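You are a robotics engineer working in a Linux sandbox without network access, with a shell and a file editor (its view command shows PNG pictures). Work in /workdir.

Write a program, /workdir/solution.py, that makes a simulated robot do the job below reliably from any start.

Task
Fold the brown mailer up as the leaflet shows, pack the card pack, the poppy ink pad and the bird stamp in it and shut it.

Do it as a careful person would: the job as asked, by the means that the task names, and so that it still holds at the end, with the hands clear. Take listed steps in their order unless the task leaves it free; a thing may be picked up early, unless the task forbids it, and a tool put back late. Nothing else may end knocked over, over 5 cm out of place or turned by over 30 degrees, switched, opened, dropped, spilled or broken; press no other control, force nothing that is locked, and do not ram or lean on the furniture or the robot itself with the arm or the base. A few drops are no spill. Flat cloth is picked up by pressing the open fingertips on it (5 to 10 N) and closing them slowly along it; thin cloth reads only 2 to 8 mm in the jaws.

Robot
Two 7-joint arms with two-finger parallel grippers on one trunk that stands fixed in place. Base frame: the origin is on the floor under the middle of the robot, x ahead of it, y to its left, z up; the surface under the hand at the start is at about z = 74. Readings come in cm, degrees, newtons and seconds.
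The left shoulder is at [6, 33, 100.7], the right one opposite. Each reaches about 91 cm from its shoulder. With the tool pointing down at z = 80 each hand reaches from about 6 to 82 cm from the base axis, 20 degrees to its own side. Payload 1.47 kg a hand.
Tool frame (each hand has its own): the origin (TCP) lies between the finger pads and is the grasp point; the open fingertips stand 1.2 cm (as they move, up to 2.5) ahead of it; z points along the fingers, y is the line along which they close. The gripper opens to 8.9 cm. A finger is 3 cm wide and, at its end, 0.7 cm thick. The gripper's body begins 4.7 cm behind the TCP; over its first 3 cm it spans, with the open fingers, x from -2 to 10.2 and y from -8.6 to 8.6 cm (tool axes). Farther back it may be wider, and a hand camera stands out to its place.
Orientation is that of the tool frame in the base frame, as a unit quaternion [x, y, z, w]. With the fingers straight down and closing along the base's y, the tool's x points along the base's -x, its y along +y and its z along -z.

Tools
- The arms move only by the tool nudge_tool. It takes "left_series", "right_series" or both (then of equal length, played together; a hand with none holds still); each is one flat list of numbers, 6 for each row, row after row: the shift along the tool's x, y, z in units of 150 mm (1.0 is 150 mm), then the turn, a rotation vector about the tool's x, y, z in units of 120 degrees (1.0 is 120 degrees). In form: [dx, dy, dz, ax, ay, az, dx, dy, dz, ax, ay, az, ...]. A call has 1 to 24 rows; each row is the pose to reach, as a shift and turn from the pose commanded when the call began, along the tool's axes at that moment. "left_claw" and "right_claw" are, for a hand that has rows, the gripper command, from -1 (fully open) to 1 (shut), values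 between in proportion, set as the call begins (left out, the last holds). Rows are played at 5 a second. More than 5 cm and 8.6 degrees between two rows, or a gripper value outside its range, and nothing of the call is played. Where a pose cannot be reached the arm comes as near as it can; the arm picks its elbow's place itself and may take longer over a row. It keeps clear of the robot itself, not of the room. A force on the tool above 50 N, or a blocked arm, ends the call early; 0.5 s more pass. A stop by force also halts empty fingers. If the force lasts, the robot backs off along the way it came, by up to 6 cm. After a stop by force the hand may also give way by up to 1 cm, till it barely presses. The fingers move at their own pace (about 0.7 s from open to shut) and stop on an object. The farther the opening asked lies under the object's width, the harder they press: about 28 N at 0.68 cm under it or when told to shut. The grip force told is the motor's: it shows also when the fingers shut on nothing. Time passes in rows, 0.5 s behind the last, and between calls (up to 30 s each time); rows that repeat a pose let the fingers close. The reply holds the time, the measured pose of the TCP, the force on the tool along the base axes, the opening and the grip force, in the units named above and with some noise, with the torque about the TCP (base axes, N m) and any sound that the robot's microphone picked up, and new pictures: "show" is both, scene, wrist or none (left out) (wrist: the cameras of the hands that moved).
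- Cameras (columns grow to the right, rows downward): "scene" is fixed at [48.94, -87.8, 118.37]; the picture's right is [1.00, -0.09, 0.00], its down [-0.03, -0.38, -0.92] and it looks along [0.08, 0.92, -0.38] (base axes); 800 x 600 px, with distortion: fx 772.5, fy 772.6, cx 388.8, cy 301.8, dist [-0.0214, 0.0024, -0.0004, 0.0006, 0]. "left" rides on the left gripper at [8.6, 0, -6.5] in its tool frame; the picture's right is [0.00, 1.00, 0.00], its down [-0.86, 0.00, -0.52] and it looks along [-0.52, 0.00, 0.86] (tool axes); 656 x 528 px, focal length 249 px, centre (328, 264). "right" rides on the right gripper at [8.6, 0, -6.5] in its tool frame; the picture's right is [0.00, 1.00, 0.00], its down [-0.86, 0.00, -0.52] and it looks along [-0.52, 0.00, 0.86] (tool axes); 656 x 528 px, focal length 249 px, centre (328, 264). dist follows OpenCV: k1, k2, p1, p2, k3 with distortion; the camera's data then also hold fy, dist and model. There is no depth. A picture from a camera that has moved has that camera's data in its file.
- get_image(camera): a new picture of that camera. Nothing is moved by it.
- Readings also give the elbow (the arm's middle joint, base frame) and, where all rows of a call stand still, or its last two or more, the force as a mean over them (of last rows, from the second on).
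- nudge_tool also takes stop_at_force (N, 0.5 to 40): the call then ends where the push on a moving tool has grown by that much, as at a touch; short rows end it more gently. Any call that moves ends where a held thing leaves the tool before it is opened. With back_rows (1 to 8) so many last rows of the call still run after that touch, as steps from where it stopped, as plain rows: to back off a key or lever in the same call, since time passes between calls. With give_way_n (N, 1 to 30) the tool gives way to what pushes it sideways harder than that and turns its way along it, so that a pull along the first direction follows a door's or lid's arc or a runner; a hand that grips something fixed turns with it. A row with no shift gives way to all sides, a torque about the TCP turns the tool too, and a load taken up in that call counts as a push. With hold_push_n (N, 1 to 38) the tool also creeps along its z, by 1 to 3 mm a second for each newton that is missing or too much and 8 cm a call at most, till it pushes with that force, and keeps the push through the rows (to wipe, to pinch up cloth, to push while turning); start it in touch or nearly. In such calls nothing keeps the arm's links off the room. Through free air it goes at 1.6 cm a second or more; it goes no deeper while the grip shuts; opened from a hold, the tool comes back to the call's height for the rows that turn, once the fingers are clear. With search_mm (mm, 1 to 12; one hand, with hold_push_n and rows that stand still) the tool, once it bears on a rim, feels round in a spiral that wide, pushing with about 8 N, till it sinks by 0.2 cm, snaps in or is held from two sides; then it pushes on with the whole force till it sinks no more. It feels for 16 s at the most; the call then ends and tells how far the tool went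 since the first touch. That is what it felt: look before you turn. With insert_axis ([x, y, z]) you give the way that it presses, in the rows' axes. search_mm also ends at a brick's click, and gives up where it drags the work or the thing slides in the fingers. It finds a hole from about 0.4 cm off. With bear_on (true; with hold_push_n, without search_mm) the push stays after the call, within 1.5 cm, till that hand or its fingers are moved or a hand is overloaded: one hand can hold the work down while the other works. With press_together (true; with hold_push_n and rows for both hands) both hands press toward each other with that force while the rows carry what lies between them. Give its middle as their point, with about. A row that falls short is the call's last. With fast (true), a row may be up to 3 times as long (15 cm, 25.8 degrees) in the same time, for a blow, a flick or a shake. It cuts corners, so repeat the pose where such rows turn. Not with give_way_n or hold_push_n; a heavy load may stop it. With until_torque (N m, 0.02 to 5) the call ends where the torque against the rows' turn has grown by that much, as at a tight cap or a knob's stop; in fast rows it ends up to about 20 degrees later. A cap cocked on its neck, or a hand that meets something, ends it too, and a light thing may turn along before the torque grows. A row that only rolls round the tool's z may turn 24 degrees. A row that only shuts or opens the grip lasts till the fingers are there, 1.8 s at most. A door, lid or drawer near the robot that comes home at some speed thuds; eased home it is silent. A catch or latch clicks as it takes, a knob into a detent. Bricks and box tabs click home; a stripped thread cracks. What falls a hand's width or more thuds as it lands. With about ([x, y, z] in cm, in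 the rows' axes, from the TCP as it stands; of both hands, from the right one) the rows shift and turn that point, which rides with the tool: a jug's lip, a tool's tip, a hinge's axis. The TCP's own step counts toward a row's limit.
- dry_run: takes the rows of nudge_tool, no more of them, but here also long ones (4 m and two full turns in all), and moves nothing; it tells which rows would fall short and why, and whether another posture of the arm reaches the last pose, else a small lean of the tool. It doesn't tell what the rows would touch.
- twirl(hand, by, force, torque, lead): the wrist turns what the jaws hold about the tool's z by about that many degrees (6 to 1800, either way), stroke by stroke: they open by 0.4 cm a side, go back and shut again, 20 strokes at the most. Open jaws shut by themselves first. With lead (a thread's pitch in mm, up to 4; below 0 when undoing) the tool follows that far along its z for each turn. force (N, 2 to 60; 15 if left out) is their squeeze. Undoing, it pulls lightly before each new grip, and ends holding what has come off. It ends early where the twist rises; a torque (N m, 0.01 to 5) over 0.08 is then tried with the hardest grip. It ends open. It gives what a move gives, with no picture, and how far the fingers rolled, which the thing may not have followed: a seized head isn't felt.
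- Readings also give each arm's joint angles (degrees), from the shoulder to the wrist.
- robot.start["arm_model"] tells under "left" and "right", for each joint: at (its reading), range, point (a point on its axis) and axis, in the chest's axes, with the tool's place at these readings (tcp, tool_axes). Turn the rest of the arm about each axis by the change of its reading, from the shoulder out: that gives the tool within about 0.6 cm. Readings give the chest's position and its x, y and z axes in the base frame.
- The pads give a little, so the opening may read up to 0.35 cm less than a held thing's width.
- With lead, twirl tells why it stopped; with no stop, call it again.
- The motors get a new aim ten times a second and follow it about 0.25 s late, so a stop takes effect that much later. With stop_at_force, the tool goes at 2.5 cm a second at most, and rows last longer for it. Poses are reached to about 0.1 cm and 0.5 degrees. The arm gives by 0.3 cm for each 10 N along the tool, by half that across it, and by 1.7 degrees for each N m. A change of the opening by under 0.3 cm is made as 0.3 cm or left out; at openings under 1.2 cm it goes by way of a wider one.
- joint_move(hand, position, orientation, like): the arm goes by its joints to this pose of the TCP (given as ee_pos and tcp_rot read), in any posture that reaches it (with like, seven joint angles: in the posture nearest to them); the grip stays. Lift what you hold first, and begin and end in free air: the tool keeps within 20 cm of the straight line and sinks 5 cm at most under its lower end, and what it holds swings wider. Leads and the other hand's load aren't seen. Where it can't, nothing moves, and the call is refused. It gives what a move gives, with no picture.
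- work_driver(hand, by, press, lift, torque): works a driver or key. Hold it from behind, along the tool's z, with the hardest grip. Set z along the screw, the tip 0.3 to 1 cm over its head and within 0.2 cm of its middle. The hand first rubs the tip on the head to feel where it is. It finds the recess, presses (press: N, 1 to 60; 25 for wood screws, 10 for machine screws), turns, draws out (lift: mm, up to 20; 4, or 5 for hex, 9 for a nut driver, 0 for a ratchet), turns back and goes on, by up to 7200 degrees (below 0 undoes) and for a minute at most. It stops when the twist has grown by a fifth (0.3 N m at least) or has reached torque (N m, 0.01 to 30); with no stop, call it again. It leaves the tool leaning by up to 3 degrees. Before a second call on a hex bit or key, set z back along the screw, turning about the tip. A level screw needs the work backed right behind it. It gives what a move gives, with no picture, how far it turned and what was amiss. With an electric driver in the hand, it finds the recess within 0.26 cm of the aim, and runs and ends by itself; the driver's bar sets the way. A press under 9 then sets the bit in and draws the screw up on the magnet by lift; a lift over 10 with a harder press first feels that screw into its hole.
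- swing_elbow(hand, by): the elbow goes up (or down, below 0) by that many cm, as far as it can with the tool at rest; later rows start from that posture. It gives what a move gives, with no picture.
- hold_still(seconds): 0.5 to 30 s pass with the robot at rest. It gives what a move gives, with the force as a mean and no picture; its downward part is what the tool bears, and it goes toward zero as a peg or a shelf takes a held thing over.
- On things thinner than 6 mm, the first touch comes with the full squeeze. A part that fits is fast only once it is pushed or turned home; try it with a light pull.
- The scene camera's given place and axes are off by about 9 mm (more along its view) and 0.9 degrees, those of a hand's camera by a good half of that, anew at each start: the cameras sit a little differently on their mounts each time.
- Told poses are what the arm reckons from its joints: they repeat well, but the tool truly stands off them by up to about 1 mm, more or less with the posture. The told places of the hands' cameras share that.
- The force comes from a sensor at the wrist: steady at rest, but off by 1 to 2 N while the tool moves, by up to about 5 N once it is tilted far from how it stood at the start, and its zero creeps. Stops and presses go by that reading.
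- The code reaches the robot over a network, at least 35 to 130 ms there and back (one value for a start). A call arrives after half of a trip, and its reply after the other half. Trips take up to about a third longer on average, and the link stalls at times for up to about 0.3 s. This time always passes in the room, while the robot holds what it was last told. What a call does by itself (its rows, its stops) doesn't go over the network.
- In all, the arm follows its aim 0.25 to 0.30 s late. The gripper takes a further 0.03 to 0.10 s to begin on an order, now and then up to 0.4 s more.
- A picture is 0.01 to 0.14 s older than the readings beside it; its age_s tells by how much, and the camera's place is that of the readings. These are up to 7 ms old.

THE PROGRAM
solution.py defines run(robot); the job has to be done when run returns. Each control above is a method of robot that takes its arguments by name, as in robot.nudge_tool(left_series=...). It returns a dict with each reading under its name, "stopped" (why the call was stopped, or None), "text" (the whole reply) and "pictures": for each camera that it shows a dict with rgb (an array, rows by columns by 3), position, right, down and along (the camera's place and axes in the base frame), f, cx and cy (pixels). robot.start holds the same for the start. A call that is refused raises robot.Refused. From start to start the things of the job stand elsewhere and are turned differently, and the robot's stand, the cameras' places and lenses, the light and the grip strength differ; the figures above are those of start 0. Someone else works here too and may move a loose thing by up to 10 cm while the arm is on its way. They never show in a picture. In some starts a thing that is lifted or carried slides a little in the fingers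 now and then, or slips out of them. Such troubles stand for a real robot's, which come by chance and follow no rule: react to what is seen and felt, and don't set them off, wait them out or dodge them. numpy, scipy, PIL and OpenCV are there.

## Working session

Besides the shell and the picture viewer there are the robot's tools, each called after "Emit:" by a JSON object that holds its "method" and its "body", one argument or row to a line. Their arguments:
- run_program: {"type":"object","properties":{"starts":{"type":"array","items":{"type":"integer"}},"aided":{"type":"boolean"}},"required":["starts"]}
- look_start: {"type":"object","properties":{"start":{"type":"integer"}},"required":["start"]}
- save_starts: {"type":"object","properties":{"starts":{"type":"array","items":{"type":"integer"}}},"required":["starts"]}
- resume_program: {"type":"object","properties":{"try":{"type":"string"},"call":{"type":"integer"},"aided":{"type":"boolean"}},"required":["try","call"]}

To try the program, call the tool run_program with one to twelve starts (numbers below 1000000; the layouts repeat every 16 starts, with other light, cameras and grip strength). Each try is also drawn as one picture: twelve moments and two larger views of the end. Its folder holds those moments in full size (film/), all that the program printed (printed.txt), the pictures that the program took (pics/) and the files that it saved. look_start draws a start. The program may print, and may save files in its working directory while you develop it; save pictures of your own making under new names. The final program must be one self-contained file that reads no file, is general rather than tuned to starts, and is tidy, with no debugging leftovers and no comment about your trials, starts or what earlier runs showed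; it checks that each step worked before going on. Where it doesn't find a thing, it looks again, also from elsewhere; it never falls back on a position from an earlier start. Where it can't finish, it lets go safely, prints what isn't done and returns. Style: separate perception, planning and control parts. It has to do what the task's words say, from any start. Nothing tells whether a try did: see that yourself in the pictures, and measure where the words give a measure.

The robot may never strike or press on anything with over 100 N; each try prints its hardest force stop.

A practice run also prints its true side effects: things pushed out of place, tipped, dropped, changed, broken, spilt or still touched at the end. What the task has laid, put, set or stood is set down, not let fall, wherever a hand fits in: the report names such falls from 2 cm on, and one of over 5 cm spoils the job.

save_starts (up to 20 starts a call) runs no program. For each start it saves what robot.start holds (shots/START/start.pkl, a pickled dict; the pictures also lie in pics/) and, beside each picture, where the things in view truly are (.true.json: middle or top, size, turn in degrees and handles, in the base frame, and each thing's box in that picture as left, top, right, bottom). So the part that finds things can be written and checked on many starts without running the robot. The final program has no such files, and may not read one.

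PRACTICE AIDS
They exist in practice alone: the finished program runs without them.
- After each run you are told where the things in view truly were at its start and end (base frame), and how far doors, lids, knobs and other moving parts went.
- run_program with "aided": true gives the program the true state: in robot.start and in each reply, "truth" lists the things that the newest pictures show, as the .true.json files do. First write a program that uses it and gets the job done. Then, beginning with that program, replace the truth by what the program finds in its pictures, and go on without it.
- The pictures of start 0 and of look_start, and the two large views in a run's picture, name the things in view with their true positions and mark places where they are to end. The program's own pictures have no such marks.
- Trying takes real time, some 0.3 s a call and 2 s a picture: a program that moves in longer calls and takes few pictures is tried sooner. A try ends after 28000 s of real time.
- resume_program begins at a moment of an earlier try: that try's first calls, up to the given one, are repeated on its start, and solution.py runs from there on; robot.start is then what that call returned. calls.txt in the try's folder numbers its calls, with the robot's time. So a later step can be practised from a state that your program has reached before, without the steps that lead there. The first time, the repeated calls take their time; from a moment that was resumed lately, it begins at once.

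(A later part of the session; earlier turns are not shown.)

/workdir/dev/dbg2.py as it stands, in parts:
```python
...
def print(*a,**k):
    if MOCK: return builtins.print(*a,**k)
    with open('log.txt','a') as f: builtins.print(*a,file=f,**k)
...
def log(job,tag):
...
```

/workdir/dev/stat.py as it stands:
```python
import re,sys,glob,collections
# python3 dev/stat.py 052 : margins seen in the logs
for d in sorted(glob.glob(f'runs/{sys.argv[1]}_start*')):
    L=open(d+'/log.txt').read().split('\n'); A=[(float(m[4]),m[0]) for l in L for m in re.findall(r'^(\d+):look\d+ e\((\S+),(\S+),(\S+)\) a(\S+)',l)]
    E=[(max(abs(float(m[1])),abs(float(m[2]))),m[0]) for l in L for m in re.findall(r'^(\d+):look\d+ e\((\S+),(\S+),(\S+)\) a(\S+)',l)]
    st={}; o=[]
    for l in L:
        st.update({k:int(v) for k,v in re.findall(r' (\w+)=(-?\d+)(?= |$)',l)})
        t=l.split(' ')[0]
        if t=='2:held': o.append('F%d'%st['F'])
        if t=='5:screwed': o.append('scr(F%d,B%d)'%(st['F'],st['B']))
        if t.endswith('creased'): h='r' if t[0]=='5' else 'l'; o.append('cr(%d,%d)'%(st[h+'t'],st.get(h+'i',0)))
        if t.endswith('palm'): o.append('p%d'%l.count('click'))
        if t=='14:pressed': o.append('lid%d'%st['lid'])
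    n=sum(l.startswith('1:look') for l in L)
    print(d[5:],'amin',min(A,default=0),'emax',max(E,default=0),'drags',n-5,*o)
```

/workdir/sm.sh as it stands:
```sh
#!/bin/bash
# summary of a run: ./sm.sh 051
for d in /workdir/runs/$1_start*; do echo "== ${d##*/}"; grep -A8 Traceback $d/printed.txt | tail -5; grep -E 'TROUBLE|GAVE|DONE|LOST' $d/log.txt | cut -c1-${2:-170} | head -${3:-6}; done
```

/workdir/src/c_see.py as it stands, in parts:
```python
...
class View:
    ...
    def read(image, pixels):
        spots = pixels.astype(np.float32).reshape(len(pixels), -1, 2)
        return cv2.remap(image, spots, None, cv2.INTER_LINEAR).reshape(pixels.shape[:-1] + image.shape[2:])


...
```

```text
truly, parts that move: brown mailer front wall turns from 90 (shut) to 0 (open) degrees: 0 at the start, -4.9 to 138.1 on the way, 89.2 at the end; brown mailer right front ear turns from 90 (shut) to 0 (open) degrees: -0 at the start, -4.8 to 151.9 on the way, 89.5 at the end; brown mailer left front ear turns from 90 (shut) to 0 (open) degrees: -0 at the start, -4.8 to 145.3 on the way, 89.5 at the end; brown mailer right outer wall turns from 90 (shut) to 0 (open) degrees: 0 at the start, 0 to 90.3 on the way, 89.6 at the end; brown mailer right wall top turns from 90 (shut) to 0 (open) degrees: 0 at the start, 0 to 99.6 on the way, 86.8 at the end; brown mailer left outer wall turns from 90 (shut) to 0 (open) degrees: 0 at the start, -0.1 to 90.3 on the way, 89.6 at the end; brown mailer right inner wall turns from 90 (shut) to 0 (open) degrees: 0 at the start, 0 to 105.4 on the way, 92.6 at the end; brown mailer back wall turns from 90 (shut) to 0 (open) degrees: -0 at the start, -1.2 to 91.1 on the way, 91 at the end

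start 98: the program ran to its end; ended at 627 s after 363 calls; force stops 0; side effects: none; picture: runs/054_start98/film.png
truly, at the start (base frame, cm): brown mailer middle [53.1, 26.3, 74.1], turned -106.0 degrees; card pack middle [68.7, -25.2, 75.2], turned 164.0 degrees; brown mailer inside top [53.4, 26.2, 74.3], turned -106.0 degrees; poppy ink pad middle [71.7, -16.7, 75.2], turned 157.0 degrees; bird stamp middle [74.4, -8.6, 75.3], turned 167.0 degrees; brown mailer back wall middle [62.5, 23.6, 74.1], turned to -0.0 degrees (shut 90.0, open 0.0); brown mailer left back ear middle [65.7, 35.5, 74.1], turned to 0.0 degrees (shut 90.0, open 0.0); brown mailer left outer wall middle [56.7, 39.3, 74.1], turned to 0.0 degrees (shut 90.0, open 0.0); brown mailer left wall top middle [57.8, 43.1, 74.1], turned to 0.0 degrees (shut 90.0, open 0.0); order tray middle [71.5, -17.1, 74.6], turned 161.0 degrees; brown mailer front wall middle [43.7, 28.9, 74.1], turned to 0.0 degrees (shut 90.0, open 0.0); brown mailer left front ear middle [47.1, 40.7, 74.1], turned to -0.0 degrees (shut 90.0, open 0.0); brown mailer lid middle [71.8, 21.0, 74.1], turned to 0.0 degrees (shut 90.0, open 0.0); brown mailer left lid wing middle [74.9, 32.1, 74.1], turned to 0.0 degrees (shut 90.0, open 0.0); brown mailer left inner wall middle [58.8, 46.9, 74.1], turned to 0.0 degrees (shut 90.0, open 0.0); brown mailer right back ear middle [59.1, 11.9, 74.1], turned to 0.0 degrees (shut 90.0, open 0.0)
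truly, at the end (base frame, cm): brown mailer right wall top middle [49.9, 5.5, 81.5], turned to 87.0 degrees (shut 90.0, open 0.0); brown mailer left wall top middle [49.5, 24.5, 81.4], turned to 90.4 degrees (shut 90.0, open 0.0); order tray middle [71.5, -17.1, 74.6], turned 161.0 degrees; brown mailer right outer wall middle [49.9, 5.2, 77.8], turned to 89.6 degrees (shut 90.0, open 0.0); brown mailer left outer wall middle [49.5, 24.9, 77.8], turned to 89.6 degrees (shut 90.0, open 0.0); brown mailer right lid wing middle [50.0, 6.3, 78.5], turned to 89.2 degrees (shut 90.0, open 0.0); brown mailer right inner wall middle [49.9, 5.9, 77.9], turned to 92.4 degrees (shut 90.0, open 0.0); brown mailer left inner wall middle [49.6, 24.2, 77.8], turned to 89.0 degrees (shut 90.0, open 0.0); brown mailer left lid wing middle [49.7, 23.5, 78.5], turned to 93.9 degrees (shut 90.0, open 0.0); brown mailer back wall middle [55.8, 15.1, 77.8], turned to 91.0 degrees (shut 90.0, open 0.0); brown mailer lid middle [49.8, 15.0, 81.2], turned to 91.1 degrees (shut 90.0, open 0.0); brown mailer tuck flap middle [43.8, 14.9, 77.7], turned to 88.5 degrees (shut 90.0, open 0.0); brown mailer front wall middle [43.5, 14.9, 77.8], turned to 89.2 degrees (shut 90.0, open 0.0)
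truly, parts that move: brown mailer back wall turns from 90 (shut) to 0 (open) degrees: -0 at the start, -1.2 to 91.1 on the way, 91 at the end; brown mailer left back ear turns from 90 (shut) to 0 (open) degrees: 0 at the start, -1.5 to 135.3 on the way, 89.6 at the end; brown mailer left outer wall turns from 90 (shut) to 0 (open) degrees: 0 at the start, -0.1 to 90.3 on the way, 89.6 at the end; brown mailer left wall top turns from 90 (shut) to 0 (open) degrees: 0 at the start, 0 to 99.1 on the way, 90.4 at the end; brown mailer front wall turns from 90 (shut) to 0 (open) degrees: 0 at the start, -5.1 to 138.4 on the way, 89.2 at the end; brown mailer left front ear turns from 90 (shut) to 0 (open) degrees: -0 at the start, -5.3 to 146.3 on the way, 89.5 at the end; brown mailer lid turns from 90 (shut) to 0 (open) degrees: 0 at the start, -4.5 to 91.2 on the way, 91.1 at the end; brown mailer left lid wing turns from 90 (shut) to 0 (open) degrees: 0 at the start, 0 to 158.6 on the way, 93.9 at the end

start 99: the program ran to its end; ended at 581 s after 343 calls; force stops 0; side effects: none; picture: runs/054_start99/film.png
truly, at the start (base frame, cm): brown mailer middle [54.8, 18.1, 74.1], turned -100.0 degrees; card pack middle [56.7, -18.4, 75.2], turned 86.0 degrees; brown mailer inside top [55.2, 18.1, 74.3], turned -100.0 degrees; poppy ink pad middle [65.6, -19.5, 75.2], turned 79.0 degrees; bird stamp middle [74.1, -20.5, 75.3], turned 89.0 degrees; brown mailer front wall middle [45.1, 19.8, 74.1], turned to 0.0 degrees (shut 90.0, open 0.0); brown mailer left front ear middle [47.3, 31.9, 74.1], turned to -0.0 degrees (shut 90.0, open 0.0); brown mailer right front ear middle [43.2, 7.7, 74.1], turned to -0.0 degrees (shut 90.0,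 open 0.0); brown mailer left outer wall middle [57.1, 31.4, 74.1], turned to 0.0 degrees (shut 90.0, open 0.0); brown mailer left wall top middle [57.7, 35.4, 74.1], turned to 0.0 degrees (shut 90.0, open 0.0); brown mailer right outer wall middle [52.5, 4.8, 74.1], turned to 0.0 degrees (shut 90.0, open 0.0); brown mailer back wall middle [64.4, 16.5, 74.1], turned to -0.0 degrees (shut 90.0, open 0.0); brown mailer left inner wall middle [58.4, 39.2, 74.1], turned to 0.0 degrees (shut 90.0, open 0.0); brown mailer left back ear middle [66.4, 28.6, 74.1], turned to 0.0 degrees (shut 90.0, open 0.0); brown mailer right wall top middle [51.8, 0.9, 74.1], turned to 0.0 degrees (shut 90.0, open 0.0); brown mailer right back ear middle [62.2, 4.4, 74.1], turned to 0.0 degrees (shut 90.0, open 0.0)
truly, at the end (base frame, cm): order tray middle [65.1, -19.5, 74.6], turned 83.0 degrees; brown mailer left wall top middle [48.9, 24.7, 81.4], turned to 90.6 degrees (shut 90.0, open 0.0); brown mailer right wall top middle [49.8, 5.7, 81.5], turned to 87.6 degrees (shut 90.0, open 0.0); brown mailer left outer wall middle [48.9, 25.0, 77.8], turned to 89.6 degrees (shut 90.0, open 0.0); brown mailer right outer wall middle [49.8, 5.3, 77.8], turned to 89.6 degrees (shut 90.0, open 0.0); brown mailer left inner wall middle [48.9, 24.3, 77.8], turned to 88.8 degrees (shut 90.0, open 0.0); brown mailer left lid wing middle [49.1, 23.6, 78.5], turned to 95.1 degrees (shut 90.0, open 0.0); brown mailer right lid wing middle [49.9, 6.5, 78.5], turned to 89.2 degrees (shut 90.0, open 0.0); brown mailer right inner wall middle [49.8, 6.1, 77.9], turned to 91.8 degrees (shut 90.0, open 0.0); brown mailer back wall middle [55.4, 15.5, 77.8], turned to 91.0 degrees (shut 90.0, open 0.0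); brown mailer lid middle [49.4, 15.2, 81.2], turned to 91.1 degrees (shut 90.0, open 0.0); brown mailer tuck flap middle [43.5, 14.9, 77.7], turned to 88.5 degrees (shut 90.0, open 0.0); brown mailer front wall middle [43.2, 14.9, 77.8], turned to 89.2 degrees (shut 90.0, open 0.0); yellow t-shirt middle [77.9, 71.2, 77.8], its own corners (two of the hem, then the upper outer ends) [[72.2, 71.6, 74.5], [76.0, 71.0, 74.5], [80.4, 61.6, 74.5], [73.2, 79.1, 74.5]], the middle of its top edge [87.4, 70.5, 74.5], 20% lying open; plywood shirt bin middle [78.0, 70.5, 76.5], turned -90.0 degrees
truly, parts that move: brown mailer front wall turns from 90 (shut) to 0 (open) degrees: 0 at the start, -4.5 to 137.6 on the way, 89.2 at the end; brown mailer left front ear turns from 90 (shut) to 0 (open) degrees: -0 at the start, -4.1 to 147.6 on the way, 89.6 at the end; brown mailer right front ear turns from 90 (shut) to 0 (open) degrees: -0 at the start, -4.1 to 150.6 on the way, 89.5 at the end; brown mailer left outer wall turns from 90 (shut) to 0 (open) degrees: 0 at the start, -0.1 to 90.3 on the way, 89.6 at the end; brown mailer left wall top turns from 90 (shut) to 0 (open) degrees: 0 at the start, 0 to 99.2 on the way, 90.6 at the end; brown mailer right outer wall turns from 90 (shut) to 0 (open) degrees: 0 at the start, -0.1 to 90.4 on the way, 89.6 at the end; brown mailer back wall turns from 90 (shut) to 0 (open) degrees: -0 at the start, -1 to 91.1 on the way, 91 at the end; brown mailer left inner wall turns from 90 (shut) to 0 (open) degrees: 0 at the start, 0 to 107.4 on the way, 88.8 at the end

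start 100: the program ran to its end; ended at 597 s after 371 calls; force stops 0; side effects: none; picture: runs/054_start100/film.png
truly, at the start (base frame, cm): brown mailer middle [55.2, 17.9, 74.1], turned -58.0 degrees; card pack middle [48.7, -19.3, 75.2], turned 80.0 degrees; brown mailer inside top [55.5, 18.1, 74.3], turned -58.0 degrees; poppy ink pad middle [57.5, -21.4, 75.2], turned 73.0 degrees; bird stamp middle [65.8, -23.4, 75.3], turned 82.0 degrees; brown mailer left front ear middle [40.5, 23.2, 74.1], turned to -0.0 degrees (shut 90.0, open 0.0); brown mailer front wall middle [46.9, 12.7, 74.1], turned to 0.0 degrees (shut 90.0, open 0.0); brown mailer left outer wall middle [48.1, 29.4, 74.1], turned to 0.0 degrees (shut 90.0, open 0.0); order tray middle [57.0, -21.3, 74.6], turned 76.0 degrees; brown mailer left wall top middle [46.0, 32.7, 74.1], turned to 0.0 degrees (shut 90.0, open 0.0); brown mailer left inner wall middle [43.9, 36.1, 74.1], turned to 0.0 degrees (shut 90.0, open 0.0); brown mailer left back ear middle [57.0, 33.4, 74.1], turned to 0.0 degrees (shut 90.0, open 0.0); brown mailer right front ear middle [53.4, 2.4, 74.1], turned to -0.0 degrees (shut 90.0, open 0.0); brown mailer back wall middle [63.5, 23.0, 74.1], turned to -0.0 degrees (shut 90.0, open 0.0); brown mailer right outer wall middle [62.3, 6.4, 74.1], turned to 0.0 degrees (shut 90.0, open 0.0); brown mailer right wall top middle [64.4, 3.0, 74.1], turned to 0.0 degrees (shut 90.0, open 0.0)
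truly, at the end (base frame, cm): order tray middle [57.0, -21.3, 74.6], turned 77.0 degrees; brown mailer left wall top middle [49.4, 24.6, 81.5], turned to 89.6 degrees (shut 90.0, open 0.0); brown mailer right wall top middle [49.7, 5.5, 81.5], turned to 85.9 degrees (shut 90.0, open 0.0); brown mailer left outer wall middle [49.4, 24.9, 77.8], turned to 89.6 degrees (shut 90.0, open 0.0); brown mailer right outer wall middle [49.7, 5.2, 77.8], turned to 89.6 degrees (shut 90.0, open 0.0); brown mailer left inner wall middle [49.4, 24.2, 77.9], turned to 89.8 degrees (shut 90.0, open 0.0); brown mailer left lid wing middle [49.5, 23.4, 78.5], turned to 98.0 degrees (shut 90.0, open 0.0); brown mailer right lid wing middle [49.8, 6.3, 78.5], turned to 90.1 degrees (shut 90.0, open 0.0); brown mailer right inner wall middle [49.7, 5.9, 77.9], turned to 93.5 degrees (shut 90.0, open 0.0); brown mailer back wall middle [55.6, 15.1, 77.8], turned to 91.0 degrees (shut 90.0, open 0.0); brown mailer lid middle [49.5, 15.0, 81.2], turned to 91.1 degrees (shut 90.0, open 0.0); brown mailer tuck flap middle [43.6, 14.9, 77.7], turned to 88.5 degrees (shut 90.0, open 0.0); brown mailer front wall middle [43.3, 14.9, 77.8], turned to 89.2 degrees (shut 90.0, open 0.0); plywood shirt bin middle [78.0, 70.5, 76.5], turned -90.0 degrees
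truly, parts that move: brown mailer left front ear turns from 90 (shut) to 0 (open) degrees: -0 at the start, -2.7 to 147.7 on the way, 89.6 at the end; brown mailer front wall turns from 90 (shut) to 0 (open) degrees: 0 at the start, -5 to 136.6 on the way, 89.2 at the end; brown mailer left outer wall turns from 90 (shut) to 0 (open) degrees: 0 at the start, -0.1 to 90.3 on the way, 89.6 at the end; brown mailer left wall top turns from 90 (shut) to 0 (open) degrees: 0 at the start, 0 to 99.2 on the way, 89.6 at the end; brown mailer left inner wall turns from 90 (shut) to 0 (open) degrees: 0 at the start, 0 to 109.9 on the way, 89.8 at the end; brown mailer left back ear turns from 90 (shut) to 0 (open) degrees: 0 at the start, -1.6 to 138.1 on the way, 89.6 at the end; brown mailer right front ear turns from 90 (shut) to 0 (open) degrees: -0 at the start, -2.7 to 148 on the way, 89.5 at the end; brown mailer back wall turns from 90 (shut) to 0 (open) degrees: -0 at the start, -1.2 to 91.1 on the way, 91 at the end

start 101: the program ran to its end; ended at 611 s after 365 calls; force stops 0; side effects: none; picture: runs/054_start101/film.png
truly, at the start (base frame, cm): brown mailer middle [53.1, 24.2, 74.1], turned -118.0 degrees; card pack middle [55.2, -7.7, 75.2], turned 17.0 degrees; brown mailer inside top [53.5, 24.0, 74.3], turned -118.0 degrees; poppy ink pad middle [57.4, -16.4, 75.2], turned 10.0 degrees; bird stamp middle [59.5, -24.7, 75.3], turned 20.0 degrees; brown mailer right front ear middle [38.8, 17.8, 74.1], turned to -0.0 degrees (shut 90.0, open 0.0); brown mailer front wall middle [44.5, 28.7, 74.1], turned to 0.0 degrees (shut 90.0, open 0.0); brown mailer right outer wall middle [46.8, 12.2, 74.1], turned to 0.0 degrees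 (shut 90.0, open 0.0); brown mailer right wall top middle [44.9, 8.7, 74.1], turned to 0.0 degrees (shut 90.0, open 0.0); brown mailer right inner wall middle [43.1, 5.2, 74.1], turned to 0.0 degrees (shut 90.0, open 0.0); brown mailer right back ear middle [55.9, 8.8, 74.1], turned to 0.0 degrees (shut 90.0, open 0.0); brown mailer back wall middle [61.8, 19.6, 74.1], turned to -0.0 degrees (shut 90.0, open 0.0); order tray middle [57.3, -15.9, 74.6], turned 14.0 degrees; brown mailer left front ear middle [50.3, 39.5, 74.1], turned to -0.0 degrees (shut 90.0, open 0.0); brown mailer left outer wall middle [59.4, 36.1, 74.1], turned to 0.0 degrees (shut 90.0, open 0.0); brown mailer left wall top middle [61.3, 39.6, 74.1], turned to 0.0 degrees (shut 90.0, open 0.0)
truly, at the end (base frame, cm): order tray middle [57.3, -15.9, 74.6], turned 14.0 degrees; brown mailer right wall top middle [49.6, 5.3, 81.5], turned to 85.9 degrees (shut 90.0, open 0.0); brown mailer left wall top middle [49.2, 24.4, 81.5], turned to 89.9 degrees (shut 90.0, open 0.0); brown mailer right outer wall middle [49.6, 5.0, 77.8], turned to 89.6 degrees (shut 90.0, open 0.0); brown mailer left outer wall middle [49.2, 24.7, 77.8], turned to 89.6 degrees (shut 90.0, open 0.0); brown mailer right inner wall middle [49.6, 5.7, 77.9], turned to 93.6 degrees (shut 90.0, open 0.0); brown mailer right lid wing middle [49.7, 6.3, 78.5], turned to 92.5 degrees (shut 90.0, open 0.0); brown mailer left lid wing middle [49.3, 23.5, 78.5], turned to 90.1 degrees (shut 90.0, open 0.0); brown mailer left inner wall middle [49.2, 24.0, 77.9], turned to 89.5 degrees (shut 90.0, open 0.0); brown mailer back wall middle [55.5, 15.0, 77.8], turned to 91.0 degrees (shut 90.0, open 0.0); brown mailer lid middle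 [49.4, 14.8, 81.2], turned to 91.1 degrees (shut 90.0, open 0.0); brown mailer tuck flap middle [43.5, 14.7, 77.7], turned to 88.5 degrees (shut 90.0, open 0.0); brown mailer front wall middle [43.2, 14.7, 77.8], turned to 89.2 degrees (shut 90.0, open 0.0)
truly, parts that move: brown mailer right front ear turns from 90 (shut) to 0 (open) degrees: -0 at the start, -2.7 to 148.6 on the way, 89.5 at the end; brown mailer front wall turns from 90 (shut) to 0 (open) degrees: 0 at the start, -4.7 to 136.6 on the way, 89.2 at the end; brown mailer right outer wall turns from 90 (shut) to 0 (open) degrees: 0 at the start, 0 to 90.3 on the way, 89.6 at the end; brown mailer right wall top turns from 90 (shut) to 0 (open) degrees: 0 at the start, 0 to 98.6 on the way, 85.9 at the end; brown mailer right inner wall turns from 90 (shut) to 0 (open) degrees: 0 at the start, 0 to 104.2 on the way, 93.6 at the end; brown mailer right back ear turns from 90 (shut) to 0 (open) degrees: 0 at the start, -1.8 to 135.6 on the way, 89.6 at the end; brown mailer back wall turns from 90 (shut) to 0 (open) degrees: -0 at the start, -1.1 to 91.1 on the way, 91 at the end; brown mailer left front ear turns from 90 (shut) to 0 (open) degrees: -0 at the start, -2.7 to 144.8 on the way, 89.6 at the end

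start 102: the program ran to its end; ended at 594 s after 354 calls; force stops 0; side effects: none; picture: runs/054_start102/film.png
truly, at the start (base frame, cm): brown mailer middle [57.8, 17.0, 74.1], turned -55.0 degrees; card pack middle [59.9, -20.9, 75.2], turned 56.0 degrees; brown mailer inside top [58.1, 17.3, 74.3], turned -55.0 degrees; poppy ink pad middle [67.1, -26.3, 75.2], turned 49.0 degrees; bird stamp middle [74.0, -31.4, 75.3], turned 59.0 degrees; brown mailer left front ear middle [42.9, 21.5, 74.1], turned to -0.0 degrees (shut 90.0, open 0.0); brown mailer front wall middle [49.8, 11.4, 74.1], turned to 0.0 degrees (shut 90.0, open 0.0); brown mailer left outer wall middle [50.1, 28.1, 74.1], turned to -0.0 degrees (shut 90.0, open 0.0); brown mailer left wall top middle [47.8, 31.3, 74.1], turned to 0.0 degrees (shut 90.0, open 0.0); brown mailer left inner wall middle [45.5, 34.6, 74.1], turned to 0.0 degrees (shut 90.0, open 0.0); brown mailer right front ear middle [56.9, 1.4, 74.1], turned to -0.0 degrees (shut 90.0, open 0.0); brown mailer left back ear middle [58.7, 32.6, 74.1], turned to 0.0 degrees (shut 90.0, open 0.0); brown mailer back wall middle [65.9, 22.7, 74.1], turned to -0.0 degrees (shut 90.0, open 0.0); brown mailer right outer wall middle [65.6, 6.0, 74.1], turned to 0.0 degrees (shut 90.0, open 0.0); brown mailer right wall top middle [67.9, 2.7, 74.1], turned to 0.0 degrees (shut 90.0, open 0.0); brown mailer right back ear middle [72.8, 12.5, 74.1], turned to 0.0 degrees (shut 90.0, open 0.0)
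truly, at the end (base frame, cm): brown mailer left wall top middle [54.0, 24.6, 81.5], turned to 89.9 degrees (shut 90.0, open 0.0); brown mailer right wall top middle [54.6, 5.5, 81.5], turned to 85.5 degrees (shut 90.0, open 0.0); brown mailer left outer wall middle [54.0, 24.9, 77.8], turned to 89.6 degrees (shut 90.0, open 0.0); brown mailer right outer wall middle [54.7, 5.2, 77.8], turned to 89.6 degrees (shut 90.0, open 0.0); brown mailer left inner wall middle [54.0, 24.2, 77.9], turned to 89.6 degrees (shut 90.0, open 0.0); brown mailer left lid wing middle [54.2, 23.6, 78.5], turned to 94.2 degrees (shut 90.0, open 0.0); brown mailer right inner wall middle [54.6, 5.9, 77.9], turned to 93.9 degrees (shut 90.0, open 0.0); brown mailer right lid wing middle [54.7, 6.5, 78.5], turned to 93.0 degrees (shut 90.0, open 0.0); order tray middle [66.7, -26.0, 74.6], turned 53.0 degrees; brown mailer back wall middle [60.4, 15.3, 77.8], turned to 91.0 degrees (shut 90.0, open 0.0); brown mailer lid middle [54.4, 15.1, 81.2], turned to 91.1 degrees (shut 90.0, open 0.0); brown mailer tuck flap middle [48.4, 14.9, 77.7], turned to 88.5 degrees (shut 90.0, open 0.0); brown mailer front wall middle [48.1, 14.8, 77.8], turned to 89.2 degrees (shut 90.0, open 0.0); yellow t-shirt middle [82.9, 66.2, 77.8], its own corners (two of the hem, then the upper outer ends) [[77.2, 66.6, 74.5], [81.0, 66.0, 74.5], [85.4, 56.6, 74.5], [78.2, 74.1, 74.5]], the middle of its top edge [92.4, 65.5, 74.5], 20% lying open; plywood shirt bin middle [83.0, 65.5, 76.5], turned -90.0 degrees
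truly, parts that move: brown mailer left front ear turns from 90 (shut) to 0 (open) degrees: -0 at the start, -3.7 to 144.7 on the way, 89.5 at the end; brown mailer front wall turns from 90 (shut) to 0 (open) degrees: 0 at the start, -4.7 to 137.3 on the way, 89.2 at the end; brown mailer left outer wall turns from 90 (shut) to 0 (open) degrees: -0 at the start, -0.1 to 90.3 on the way, 89.6 at the end; brown mailer left wall top turns from 90 (shut) to 0 (open) degrees: 0 at the start, 0 to 99.4 on the way, 89.9 at the end; brown mailer left inner wall turns from 90 (shut) to 0 (open) degrees: 0 at the start, 0 to 108.5 on the way, 89.6 at the end; brown mailer right front ear turns from 90 (shut) to 0 (open) degrees: -0 at the start, -3.7 to 148.9 on the way, 89.5 at the end; brown mailer left back ear turns from 90 (shut) to 0 (open) degrees: 0 at the start, -1.8 to 137.9 on the way, 89.6 at the end; brown mailer back wall turns from 90 (shut) to 0 (open) degrees: -0 at the start, -1.2 to 91.1 on the way, 91 at the end

start 103: the program ran to its end; ended at 596 s after 363 calls; force stops 0; side effects: none; picture: runs/054_start103/film.png
truly, at the start (base frame, cm): brown mailer middle [56.9, 24.1, 74.1], turned -62.0 degrees; card pack middle [55.0, -13.2, 75.2], turned 25.0 degrees; brown mailer inside top [57.3, 24.3, 74.3], turned -62.0 degrees; poppy ink pad middle [58.3, -21.5, 75.2], turned 18.0 degrees; bird stamp middle [61.5, -29.4, 75.3], turned 28.0 degrees; brown mailer front wall middle [48.3, 19.6, 74.1], turned to 0.0 degrees (shut 90.0, open 0.0); order tray middle [58.2, -21.1, 74.6], turned 22.0 degrees; brown mailer left front ear middle [42.7, 30.5, 74.1], turned to -0.0 degrees (shut 90.0, open 0.0); brown mailer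 right front ear middle [54.0, 8.8, 74.1], turned to -0.0 degrees (shut 90.0, open 0.0); brown mailer left outer wall middle [50.7, 36.1, 74.1], turned to 0.0 degrees (shut 90.0, open 0.0); brown mailer right outer wall middle [63.2, 12.2, 74.1], turned to 0.0 degrees (shut 90.0, open 0.0); brown mailer left wall top middle [48.8, 39.6, 74.1], turned to 0.0 degrees (shut 90.0, open 0.0); brown mailer back wall middle [65.6, 28.7, 74.1], turned to -0.0 degrees (shut 90.0, open 0.0); brown mailer right wall top middle [65.0, 8.6, 74.1], turned to 0.0 degrees (shut 90.0, open 0.0); brown mailer left back ear middle [59.8, 39.5, 74.1], turned to 0.0 degrees (shut 90.0, open 0.0); brown mailer left inner wall middle [47.0, 43.1, 74.1], turned to 0.0 degrees (shut 90.0, open 0.0)
truly, at the end (base frame, cm): order tray middle [58.2, -21.1, 74.6], turned 22.0 degrees; brown mailer left wall top middle [49.7, 24.4, 81.4], turned to 91.7 degrees (shut 90.0, open 0.0); brown mailer right wall top middle [49.6, 5.4, 81.5], turned to 85.8 degrees (shut 90.0, open 0.0); brown mailer left outer wall middle [49.7, 24.7, 77.8], turned to 89.6 degrees (shut 90.0, open 0.0); brown mailer right outer wall middle [49.6, 5.0, 77.8], turned to 89.6 degrees (shut 90.0, open 0.0); brown mailer left inner wall middle [49.7, 24.0, 77.8], turned to 87.7 degrees (shut 90.0, open 0.0); brown mailer left lid wing middle [49.8, 23.4, 78.5], turned to 94.2 degrees (shut 90.0, open 0.0); brown mailer right lid wing middle [49.7, 6.2, 78.5], turned to 90.1 degrees (shut 90.0, open 0.0); brown mailer right inner wall middle [49.6, 5.7, 77.9], turned to 93.6 degrees (shut 90.0, open 0.0); brown mailer back wall middle [55.7, 14.9, 77.8], turned to 91.0 degrees (shut 90.0, open 0.0); brown mailer lid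 middle [49.7, 14.9, 81.2], turned to 91.1 degrees (shut 90.0, open 0.0); brown mailer tuck flap middle [43.7, 14.9, 77.7], turned to 88.5 degrees (shut 90.0, open 0.0); brown mailer front wall middle [43.4, 14.9, 77.8], turned to 89.2 degrees (shut 90.0, open 0.0); yellow t-shirt middle [77.9, 76.2, 77.8], its own corners (two of the hem, then the upper outer ends) [[72.2, 76.6, 74.5], [76.0, 76.0, 74.5], [80.4, 66.6, 74.5], [73.2, 84.1, 74.5]], the middle of its top edge [87.4, 75.5, 74.5], 20% lying open; plywood shirt bin middle [78.0, 75.5, 76.5], turned -90.0 degrees; order mailer leaflet middle [103.2, 26.7, 87.3], turned -102.0 degrees
truly, parts that move: brown mailer front wall turns from 90 (shut) to 0 (open) degrees: 0 at the start, -5 to 138.6 on the way, 89.2 at the end; brown mailer left front ear turns from 90 (shut) to 0 (open) degrees: -0 at the start, -5.6 to 145.9 on the way, 89.6 at the end; brown mailer right front ear turns from 90 (shut) to 0 (open) degrees: -0 at the start, -5.6 to 149.8 on the way, 89.5 at the end; brown mailer left outer wall turns from 90 (shut) to 0 (open) degrees: 0 at the start, -0.1 to 90.3 on the way, 89.6 at the end; brown mailer right outer wall turns from 90 (shut) to 0 (open) degrees: 0 at the start, 0 to 90.3 on the way, 89.6 at the end; brown mailer left wall top turns from 90 (shut) to 0 (open) degrees: 0 at the start, 0 to 99.5 on the way, 91.7 at the end; brown mailer back wall turns from 90 (shut) to 0 (open) degrees: -0 at the start, -1.3 to 91.1 on the way, 91 at the end; brown mailer right wall top turns from 90 (shut) to 0 (open) degrees: 0 at the start, 0 to 99.8 on the way, 85.8 at the end

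start 104: the program ran to its end; ended at 593 s after 359 calls; force stops 0; side effects: none; picture: runs/054_start104/film.png
truly, at the start (base frame, cm): brown mailer middle [52.7, 9.4, 74.1], turned -123.0 degrees; card pack middle [70.9, -33.6, 75.2], turned -114.0 degrees; brown mailer inside top [53.1, 9.2, 74.3], turned -123.0 degrees; poppy ink pad middle [62.9, -29.6, 75.2], turned -121.0 degrees; bird stamp middle [55.3, -25.8, 75.3], turned -111.0 degrees; brown mailer front wall middle [44.5, 14.7, 74.1], turned to 0.0 degrees (shut 90.0, open 0.0); brown mailer back wall middle [61.0, 4.1, 74.1], turned to -0.0 degrees (shut 90.0, open 0.0); brown mailer right outer wall middle [45.4, -1.9, 74.1], turned to 0.0 degrees (shut 90.0, open 0.0); brown mailer right front ear middle [38.0, 4.4, 74.1], turned to -0.0 degrees (shut 90.0, open 0.0); brown mailer left outer wall middle [60.0, 20.8, 74.1], turned to 0.0 degrees (shut 90.0, open 0.0); brown mailer left front ear middle [51.2, 25.0, 74.1], turned to -0.0 degrees (shut 90.0, open 0.0); brown mailer right back ear middle [54.2, -6.1, 74.1], turned to 0.0 degrees (shut 90.0, open 0.0); brown mailer right wall top middle [43.3, -5.3, 74.1], turned to 0.0 degrees (shut 90.0, open 0.0); brown mailer left back ear middle [67.5, 14.5, 74.1], turned to 0.0 degrees (shut 90.0, open 0.0); brown mailer left wall top middle [62.2, 24.2, 74.1], turned to 0.0 degrees (shut 90.0, open 0.0); brown mailer right inner wall middle [41.2, -8.6, 74.1], turned to 0.0 degrees (shut 90.0, open 0.0)
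truly, at the end (base frame, cm): brown mailer left wall top middle [49.3, 24.4, 81.5], turned to 89.9 degrees (shut 90.0, open 0.0); brown mailer right wall top middle [49.7, 5.3, 81.5], turned to 86.1 degrees (shut 90.0, open 0.0); brown mailer left outer wall middle [49.3, 24.7, 77.8], turned to 89.6 degrees (shut 90.0, open 0.0); brown mailer right outer wall middle [49.7, 5.0, 77.8], turned to 89.6 degrees (shut 90.0, open 0.0); brown mailer right lid wing middle [49.8, 6.1, 78.5], turned to 89.2 degrees (shut 90.0, open 0.0); brown mailer left inner wall middle [49.3, 24.0, 77.9], turned to 89.6 degrees (shut 90.0, open 0.0); brown mailer right inner wall middle [49.7, 5.7, 77.9], turned to 93.3 degrees (shut 90.0, open 0.0); brown mailer left lid wing middle [49.5, 23.3, 78.5], turned to 95.0 degrees (shut 90.0, open 0.0); order tray middle [63.3, -29.8, 74.6], turned -117.0 degrees; brown mailer back wall middle [55.6, 15.0, 77.8], turned to 91.0 degrees (shut 90.0, open 0.0); brown mailer lid middle [49.5, 14.9, 81.2], turned to 91.1 degrees (shut 90.0, open 0.0); brown mailer tuck flap middle [43.6, 14.7, 77.7], turned to 88.5 degrees (shut 90.0, open 0.0); brown mailer front wall middle [43.3, 14.7, 77.8], turned to 89.2 degrees (shut 90.0, open 0.0); plywood shirt bin middle [78.0, 65.5, 76.5], turned -90.0 degrees
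truly, parts that move: brown mailer front wall turns from 90 (shut) to 0 (open) degrees: 0 at the start, -4.9 to 137.9 on the way, 89.2 at the end; brown mailer back wall turns from 90 (shut) to 0 (open) degrees: -0 at the start, -1.2 to 91.1 on the way, 91 at the end; brown mailer right outer wall turns from 90 (shut) to 0 (open) degrees: 0 at the start, 0 to 90.3 on the way, 89.6 at the end; brown mailer right front ear turns from 90 (shut) to 0 (open) degrees: -0 at the start, -4.6 to 148.3 on the way, 89.5 at the end; brown mailer left outer wall turns from 90 (shut) to 0 (open) degrees: 0 at the start, -0.1 to 90.3 on the way, 89.6 at the end; brown mailer left front ear turns from 90 (shut) to 0 (open) degrees: -0 at the start, -4.6 to 146.6 on the way, 89.5 at the end; brown mailer right back ear turns from 90 (shut) to 0 (open) degrees: 0 at the start, -1.9 to 135.2 on the way, 89.6 at the end; brown mailer right wall top turns from 90 (shut) to 0 (open) degrees: 0 at the start, 0 to 99.6 on the way, 86.1 at the end

start 107: the program ran to its end; ended at 579 s after 355 calls; force stops 0; side effects: none; picture: runs/054_start107/film.png
truly, at the start (base frame, cm): brown mailer middle [52.5, 19.5, 74.1], turned -69.0 degrees; card pack middle [64.9, -29.8, 75.2], turned -168.0 degrees; brown mailer inside top [52.8, 19.6, 74.3], turned -69.0 degrees; poppy ink pad middle [63.5, -20.9, 75.2], turned -175.0 degrees; bird stamp middle [62.2, -12.5, 75.3], turned -165.0 degrees; brown mailer left outer wall middle [47.5, 32.1, 74.1], turned to 0.0 degrees (shut 90.0, open 0.0); brown mailer left front ear middle [39.0, 27.4, 74.1], turned to -0.0 degrees (shut 90.0, open 0.0); brown mailer front wall middle [43.4, 15.9, 74.1], turned to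 0.0 degrees (shut 90.0, open 0.0); brown mailer left wall top middle [46.1, 35.8, 74.1], turned to 0.0 degrees (shut 90.0, open 0.0); brown mailer left back ear middle [57.0, 34.4, 74.1], turned to 0.0 degrees (shut 90.0, open 0.0); brown mailer back wall middle [61.6, 23.1, 74.1], turned to -0.0 degrees (shut 90.0, open 0.0); brown mailer left inner wall middle [44.6, 39.4, 74.1], turned to 0.0 degrees (shut 90.0, open 0.0); brown mailer right outer wall middle [57.4, 6.9, 74.1], turned to 0.0 degrees (shut 90.0, open 0.0); brown mailer right front ear middle [47.9, 4.5, 74.1], turned to -0.0 degrees (shut 90.0, open 0.0); brown mailer left lid wing middle [66.4, 37.2, 74.1], turned to 0.0 degrees (shut 90.0, open 0.0); brown mailer right back ear middle [65.9, 11.6, 74.1], turned to 0.0 degrees (shut 90.0, open 0.0)
truly, at the end (base frame, cm): brown mailer right wall top middle [49.5, 5.4, 81.5], turned to 84.3 degrees (shut 90.0, open 0.0); order tray middle [63.6, -21.4, 74.6], turned -171.0 degrees; brown mailer left wall top middle [49.3, 24.4, 81.4], turned to 90.4 degrees (shut 90.0, open 0.0); brown mailer right outer wall middle [49.5, 5.1, 77.8], turned to 89.7 degrees (shut 90.0, open 0.0); brown mailer left outer wall middle [49.3, 24.8, 77.8], turned to 89.6 degrees (shut 90.0, open 0.0); brown mailer right lid wing middle [49.6, 6.2, 78.5], turned to 89.4 degrees (shut 90.0, open 0.0); brown mailer right inner wall middle [49.5, 5.8, 77.9], turned to 95.1 degrees (shut 90.0, open 0.0); brown mailer left inner wall middle [49.3, 24.0, 77.8], turned to 89.1 degrees (shut 90.0, open 0.0); brown mailer left lid wing middle [49.5, 23.4, 78.5], turned to 95.3 degrees (shut 90.0, open 0.0); brown mailer back wall middle [55.5, 15.0, 77.8], turned to 91.0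 degrees (shut 90.0, open 0.0); brown mailer lid middle [49.5, 14.9, 81.2], turned to 91.1 degrees (shut 90.0, open 0.0); brown mailer tuck flap middle [43.5, 14.8, 77.7], turned to 88.5 degrees (shut 90.0, open 0.0); brown mailer front wall middle [43.2, 14.8, 77.8], turned to 89.2 degrees (shut 90.0, open 0.0)
truly, parts that move: brown mailer left outer wall turns from 90 (shut) to 0 (open) degrees: 0 at the start, -0.1 to 90.3 on the way, 89.6 at the end; brown mailer left front ear turns from 90 (shut) to 0 (open) degrees: -0 at the start, -2.3 to 144.3 on the way, 89.6 at the end; brown mailer front wall turns from 90 (shut) to 0 (open) degrees: 0 at the start, -5.1 to 136.3 on the way, 89.2 at the end; brown mailer left wall top turns from 90 (shut) to 0 (open) degrees: 0 at the start, 0 to 96 on the way, 90.4 at the end; brown mailer left back ear turns from 90 (shut) to 0 (open) degrees: 0 at the start, -2.4 to 137.1 on the way, 89.6 at the end; brown mailer back wall turns from 90 (shut) to 0 (open) degrees: -0 at the start, -1.3 to 91.1 on the way, 91 at the end; brown mailer left inner wall turns from 90 (shut) to 0 (open) degrees: 0 at the start, 0 to 105.2 on the way, 89.1 at the end; brown mailer right outer wall turns from 90 (shut) to 0 (open) degrees: 0 at the start, -0.1 to 90.3 on the way, 89.7 at the end

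start 109: the program ran to its end; ended at 604 s after 357 calls; force stops 0; side effects: none; picture: runs/054_start109/film.png
truly, at the start (base frame, cm): brown mailer middle [56.3, 26.2, 74.1], turned -107.0 degrees; card pack middle [78.4, -11.2, 75.2], turned -94.0 degrees; brown mailer inside top [56.7, 26.1, 74.3], turned -107.0 degrees; poppy ink pad middle [69.5, -10.1, 75.2], turned -101.0 degrees; bird stamp middle [61.0, -9.1, 75.3], turned -91.0 degrees; brown mailer front wall middle [47.0, 29.1, 74.1], turned to 0.0 degrees (shut 90.0, open 0.0); brown mailer right front ear middle [43.5, 17.3, 74.1], turned to -0.0 degrees (shut 90.0, open 0.0); brown mailer left front ear middle [50.7, 40.8, 74.1], turned to -0.0 degrees (shut 90.0, open 0.0); brown mailer right outer wall middle [52.4, 13.3, 74.1], turned to 0.0 degrees (shut 90.0, open 0.0); brown mailer right wall top middle [51.2, 9.5, 74.1], turned to 0.0 degrees (shut 90.0, open 0.0); brown mailer right inner wall middle [50.1, 5.8, 74.1], turned to 0.0 degrees (shut 90.0, open 0.0); brown mailer left outer wall middle [60.3, 39.2, 74.1], turned to 0.0 degrees (shut 90.0, open 0.0); brown mailer back wall middle [65.7, 23.4, 74.1], turned to -0.0 degrees (shut 90.0, open 0.0); brown mailer right back ear middle [62.0, 11.7, 74.1], turned to 0.0 degrees (shut 90.0, open 0.0); brown mailer left wall top middle [61.4, 43.0, 74.1], turned to 0.0 degrees (shut 90.0, open 0.0)
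truly, at the end (base frame, cm): order tray middle [70.0, -10.2, 74.6], turned -97.0 degrees; brown mailer left wall top middle [49.3, 24.4, 81.4], turned to 91.0 degrees (shut 90.0, open 0.0); brown mailer right wall top middle [49.5, 5.3, 81.5], turned to 86.1 degrees (shut 90.0, open 0.0); brown mailer left outer wall middle [49.3, 24.7, 77.8], turned to 89.6 degrees (shut 90.0, open 0.0); brown mailer right outer wall middle [49.5, 5.0, 77.8], turned to 89.6 degrees (shut 90.0, open 0.0); brown mailer right lid wing middle [49.6, 6.2, 78.5], turned to 89.9 degrees (shut 90.0, open 0.0); brown mailer left inner wall middle [49.3, 24.0, 77.8], turned to 88.4 degrees (shut 90.0, open 0.0); brown mailer right inner wall middle [49.5, 5.7, 77.9], turned to 93.4 degrees (shut 90.0, open 0.0); brown mailer left lid wing middle [49.4, 23.2, 78.5], turned to 96.7 degrees (shut 90.0, open 0.0); brown mailer back wall middle [55.5, 14.9, 77.8], turned to 91.0 degrees (shut 90.0, open 0.0); brown mailer lid middle [49.4, 14.9, 81.2], turned to 91.1 degrees (shut 90.0, open 0.0); brown mailer tuck flap middle [43.5, 14.8, 77.7], turned to 88.5 degrees (shut 90.0, open 0.0); brown mailer front wall middle [43.2, 14.8, 77.8], turned to 89.2 degrees (shut 90.0, open 0.0)
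truly, parts that move: brown mailer front wall turns from 90 (shut) to 0 (open) degrees: 0 at the start, -4.7 to 138.2 on the way, 89.2 at the end; brown mailer right front ear turns from 90 (shut) to 0 (open) degrees: -0 at the start, -5 to 147.2 on the way, 89.5 at the end; brown mailer left front ear turns from 90 (shut) to 0 (open) degrees: -0 at the start, -5 to 145.6 on the way, 89.6 at the end; brown mailer right outer wall turns from 90 (shut) to 0 (open) degrees: 0 at the start, 0 to 90.3 on the way, 89.6 at the end; brown mailer right wall top turns from 90 (shut) to 0 (open) degrees: 0 at the start, 0 to 99.5 on the way, 86.1 at the end; brown mailer right inner wall turns from 90 (shut) to 0 (open) degrees: 0 at the start, 0 to 106.4 on the way, 93.4 at the end; brown mailer left outer wall turns from 90 (shut) to 0 (open) degrees: 0 at the start, -0.1 to 90.3 on the way, 89.6 at the end; brown mailer back wall turns from 90 (shut) to 0 (open) degrees: -0 at the start, -1.1 to 91.1 on the way, 91 at the end
```

```bash
cd /workdir && mkdir -p dev/src_054 && cp src/*.py dev/src_054/ && ./sm.sh 054 150 | grep -v '^14:DONE' ; python3 dev/stat.py 054; grep -h -o 'inbox[0-9]* [A-Za-z]*' runs/054_start*/log.txt | awk '{print $2}' | sort | uniq -c; grep -c 'DONE' runs/054_start*/log.txt | tr '\n' ' '
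```

```text
== 054_start100
== 054_start101
== 054_start102
== 054_start103
== 054_start104
== 054_start107
== 054_start109
8:find25 LOST #204 t318 | 
== 054_start31
== 054_start96
== 054_start97
== 054_start98
== 054_start99
054_start100 amin (0.85, '1') emax (0.4, '3') drags 2 F137 scr(F81,B87) cr(97,9) p2 cr(99,9) p2 lid91
054_start101 amin (0.85, '1') emax (0.6, '12') drags 3 F137 scr(F83,B88) cr(95,9) p2 cr(99,9) p2 lid91
054_start102 amin (0.84, '1') emax (0.5, '4') drags 2 F137 scr(F81,B87) cr(98,9) p2 cr(99,10) p2 lid91
054_start103 amin (0.9, '7') emax (0.4, '4') drags 3 F139 scr(F82,B88) cr(98,9) p2 cr(99,11) p2 lid91
054_start104 amin (0.82, '1') emax (0.3, '4') drags 2 F138 scr(F86,B83) cr(97,9) p2 cr(99,9) p2 lid91
054_start107 amin (0.9, '5') emax (0.5, '4') drags 2 F136 scr(F80,B87) cr(91,13) p2 cr(95,14) p2 lid91
054_start109 amin (0.85, '1') emax (0.6, '12') drags 2 F138 scr(F84,B88) cr(99,9) p2 cr(99,10) p2 lid91
054_start31 amin (0.81, '1') emax (0.3, '12') drags 1 F138 scr(F86,B83) cr(96,8) p2 cr(99,10) p2 lid91
054_start96 amin (0.81, '1') emax (0.3, '12') drags 2 F139 scr(F82,B88) cr(99,8) p2 cr(99,9) p2 lid91
054_start97 amin (0.87, '13') emax (0.2, '9') drags 1 F138 scr(F86,B84) cr(99,9) p2 cr(99,10) p2 lid91
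054_start98 amin (0.87, '1') emax (0.2, '8') drags 2 F138 scr(F86,B83) cr(99,9) p2 cr(99,9) p2 lid91
054_start99 amin (0.83, '1') emax (0.4, '4') drags 1 F138 scr(F81,B88) cr(99,9) p2 cr(99,9) p2 lid91
     36 ok
runs/054_start100/log.txt:1 runs/054_start101/log.txt:1 runs/054_start102/log.txt:1 runs/054_start103/log.txt:1 runs/054_start104/log.txt:1 runs/054_start107/log.txt:1 runs/054_start109/log.txt:1 runs/054_start31/log.txt:1 runs/054_start96/log.txt:1 runs/054_start97/log.txt:1 runs/054_start98/log.txt:1 runs/054_start99/log.txt:1 
```

```bash
cd /workdir && cat > dev/goods_end.py <<'EOF'
import sys,glob,re,numpy as np
# last true places of the goods against the box
for d in sorted(glob.glob(f'runs/{sys.argv[1]}_start*')):
    t=open(d+'/log.txt').read(); g={k:np.array(eval(re.findall(rf' {k}=(\([^)]*\))',t)[-1])) for k in('c','pack','pad','stamp')}
    print(d[5:],*[f"{k}({g[k][0]-g['c'][0]:.1f},{g[k][1]-g['c'][1]:.1f},z{g[k][2]},tilt{g[k][4]:.0f})" for k in('pack','pad','stamp')])
EOF
python3 dev/goods_end.py 054; grep -h UNSEEN runs/054_start*/log.txt | cut -c1-120
```

```text
054_start100 pack(0.2,0.0,z75.1,tilt0) pad(0.2,1.1,z76.7,tilt0) stamp(0.2,-0.1,z78.4,tilt0)
054_start101 pack(0.2,0.2,z75.1,tilt0) pad(0.4,0.1,z76.7,tilt0) stamp(0.4,0.1,z78.4,tilt0)
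054_start102 pack(0.2,-0.1,z75.1,tilt0) pad(0.3,-0.1,z76.7,tilt0) stamp(0.4,-0.1,z78.4,tilt0)
054_start103 pack(0.4,-0.2,z75.1,tilt0) pad(0.1,-0.1,z76.7,tilt0) stamp(0.3,0.0,z78.4,tilt0)
054_start104 pack(0.2,-0.1,z75.1,tilt0) pad(0.5,0.1,z76.7,tilt0) stamp(0.5,0.1,z78.4,tilt0)
054_start107 pack(-0.2,-0.1,z75.1,tilt0) pad(0.5,0.1,z76.7,tilt0) stamp(0.3,0.1,z78.4,tilt0)
054_start109 pack(0.4,0.2,z75.1,tilt0) pad(0.2,0.0,z76.7,tilt0) stamp(0.5,0.1,z78.4,tilt0)
054_start31 pack(0.5,-0.1,z75.1,tilt0) pad(1.2,-0.2,z76.7,tilt0) stamp(-2.0,-0.1,z78.4,tilt0)
054_start96 pack(0.6,-0.2,z75.1,tilt0) pad(0.4,-0.1,z76.7,tilt0) stamp(0.5,-0.1,z78.4,tilt0)
054_start97 pack(0.4,0.3,z75.1,tilt0) pad(0.4,0.1,z76.7,tilt0) stamp(0.6,0.2,z78.4,tilt0)
054_start98 pack(0.4,0.1,z75.1,tilt0) pad(0.5,0.0,z76.7,tilt0) stamp(0.6,-0.1,z78.4,tilt0)
054_start99 pack(0.2,-0.1,z75.1,tilt0) pad(0.5,-0.2,z76.7,tilt0) stamp(0.5,-0.1,z78.4,tilt0)
```

```bash
cd /workdir && grep -E '^(8|9|10):' runs/054_start31/log.txt | cut -c1-190; grep -E '^9:' runs/054_start100/log.txt | cut -c1-190
```

```text
8:find24 e(0.1,-0.0,1) #196 t304 | 
8:find25 e(0.1,-0.1,0) #199 t308 | 
8:look26 e(0.0,0.1,-0) a1.00  #204 t315 | 
8:carried #205 t320 |r[0.1 0.3 10.7] F[0 0 -1] w5.48 | pack=(50.0,15.0,85.2,0,0)
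8:look27 e(0.0,0.1,-0) a1.00  #207 t322 |r[0.1 0.3 10.7] F[-0 0 -0] w5.48 | 
8:carried #208 t323 |r[0.1 0.2 1.7] F[-0 -0 -0] w5.48 | pack=(49.9,15.1,76.3,0,0)
8:inbox28 ok #213 t328 |r[0.1 0.4 11.0] F[-0 0 -0] w6.51 | c=(49.7,15.1,-91,0) pack=(50.0,15.1,75.1,0,0) <row 7 (right hand): force on tool changed by as much as >
9:find29 e(0.1,0.1,1) #217 t337 | 
9:find30 e(0.1,0.0,1) #220 t342 | 
9:look31 e(0.0,0.1,1) a1.00  #225 t348 | pad=(61.8,-17.6,75.2,-86,0)
9:carried #226 t353 |r[0.2 0.4 10.7] F[0 0 -1] w4.6 | pad=(49.9,14.9,85.1,0,0)
9:look32 e(0.0,0.1,1) a1.00  #228 t354 |r[0.2 0.4 10.8] F[0 0 -0] w4.6 | 
9:carried #229 t356 |r[0.2 0.5 3.4] F[0 -0 -0] w4.6 | pad=(50.1,14.9,77.7,0,0)
9:inbox33 ok #234 t361 |r[-0.0 0.4 11.0] F[0 0 0] w5.61 | pad=(50.0,14.9,76.7,0,0) <row 6 (right hand): force on tool changed by as much as >
10:find34 e(0.1,-0.0,0) #238 t368 | 
10:find35 e(0.0,0.0,0) #241 t373 | 
10:look36 e(0.0,0.1,1) a1.00  #246 t378 | 
10:carried #247 t384 |r[0.0 0.2 10.6] F[0 0 -0] w4.2 | stamp=(50.0,15.1,85.3,0,0)
10:look37 e(0.0,0.1,1) a1.00  #249 t385 |r[0.0 0.2 10.7] F[-0 0 -0] w4.2 | 
10:carried #250 t386 |r[-0.0 0.2 5.0] F[0 0 0] w4.2 | stamp=(50.0,15.1,79.6,0,0)
10:inbox38 ok #255 t392 |r[0.0 0.4 10.8] F[0 0 0] w5.21 | stamp=(50.0,15.1,78.4,0,0) <row 6 (right hand): force on tool changed by as much as >
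9:find30 e(-0.1,-0.2,0) #227 t340 | 
9:find31 e(-0.2,-0.2,0) #230 t344 | 
9:look32 e(0.2,-0.2,0) a1.00  #235 t349 | pad=(57.5,-21.4,75.2,73,0)
9:carried #237 t356 |r[0.2 0.0 10.8] F[-0 0 -0] w4.61 | pad=(49.6,15.0,84.2,179,4)
9:look33 e(0.2,-0.2,0) a1.00  #239 t357 |r[0.2 -0.0 10.8] F[-0 -0 0] w4.61 | 
9:carried #240 t358 |r[0.1 0.0 3.5] F[0 0 1] w4.61 | pad=(49.6,15.1,76.9,179,3)
9:inbox34 ok #245 t363 |r[0.3 0.0 10.7] F[-0 0 0] w4.82 | pad=(49.6,16.2,76.7,-179,0) <row 3 (right hand): force on tool changed by as much as >
```

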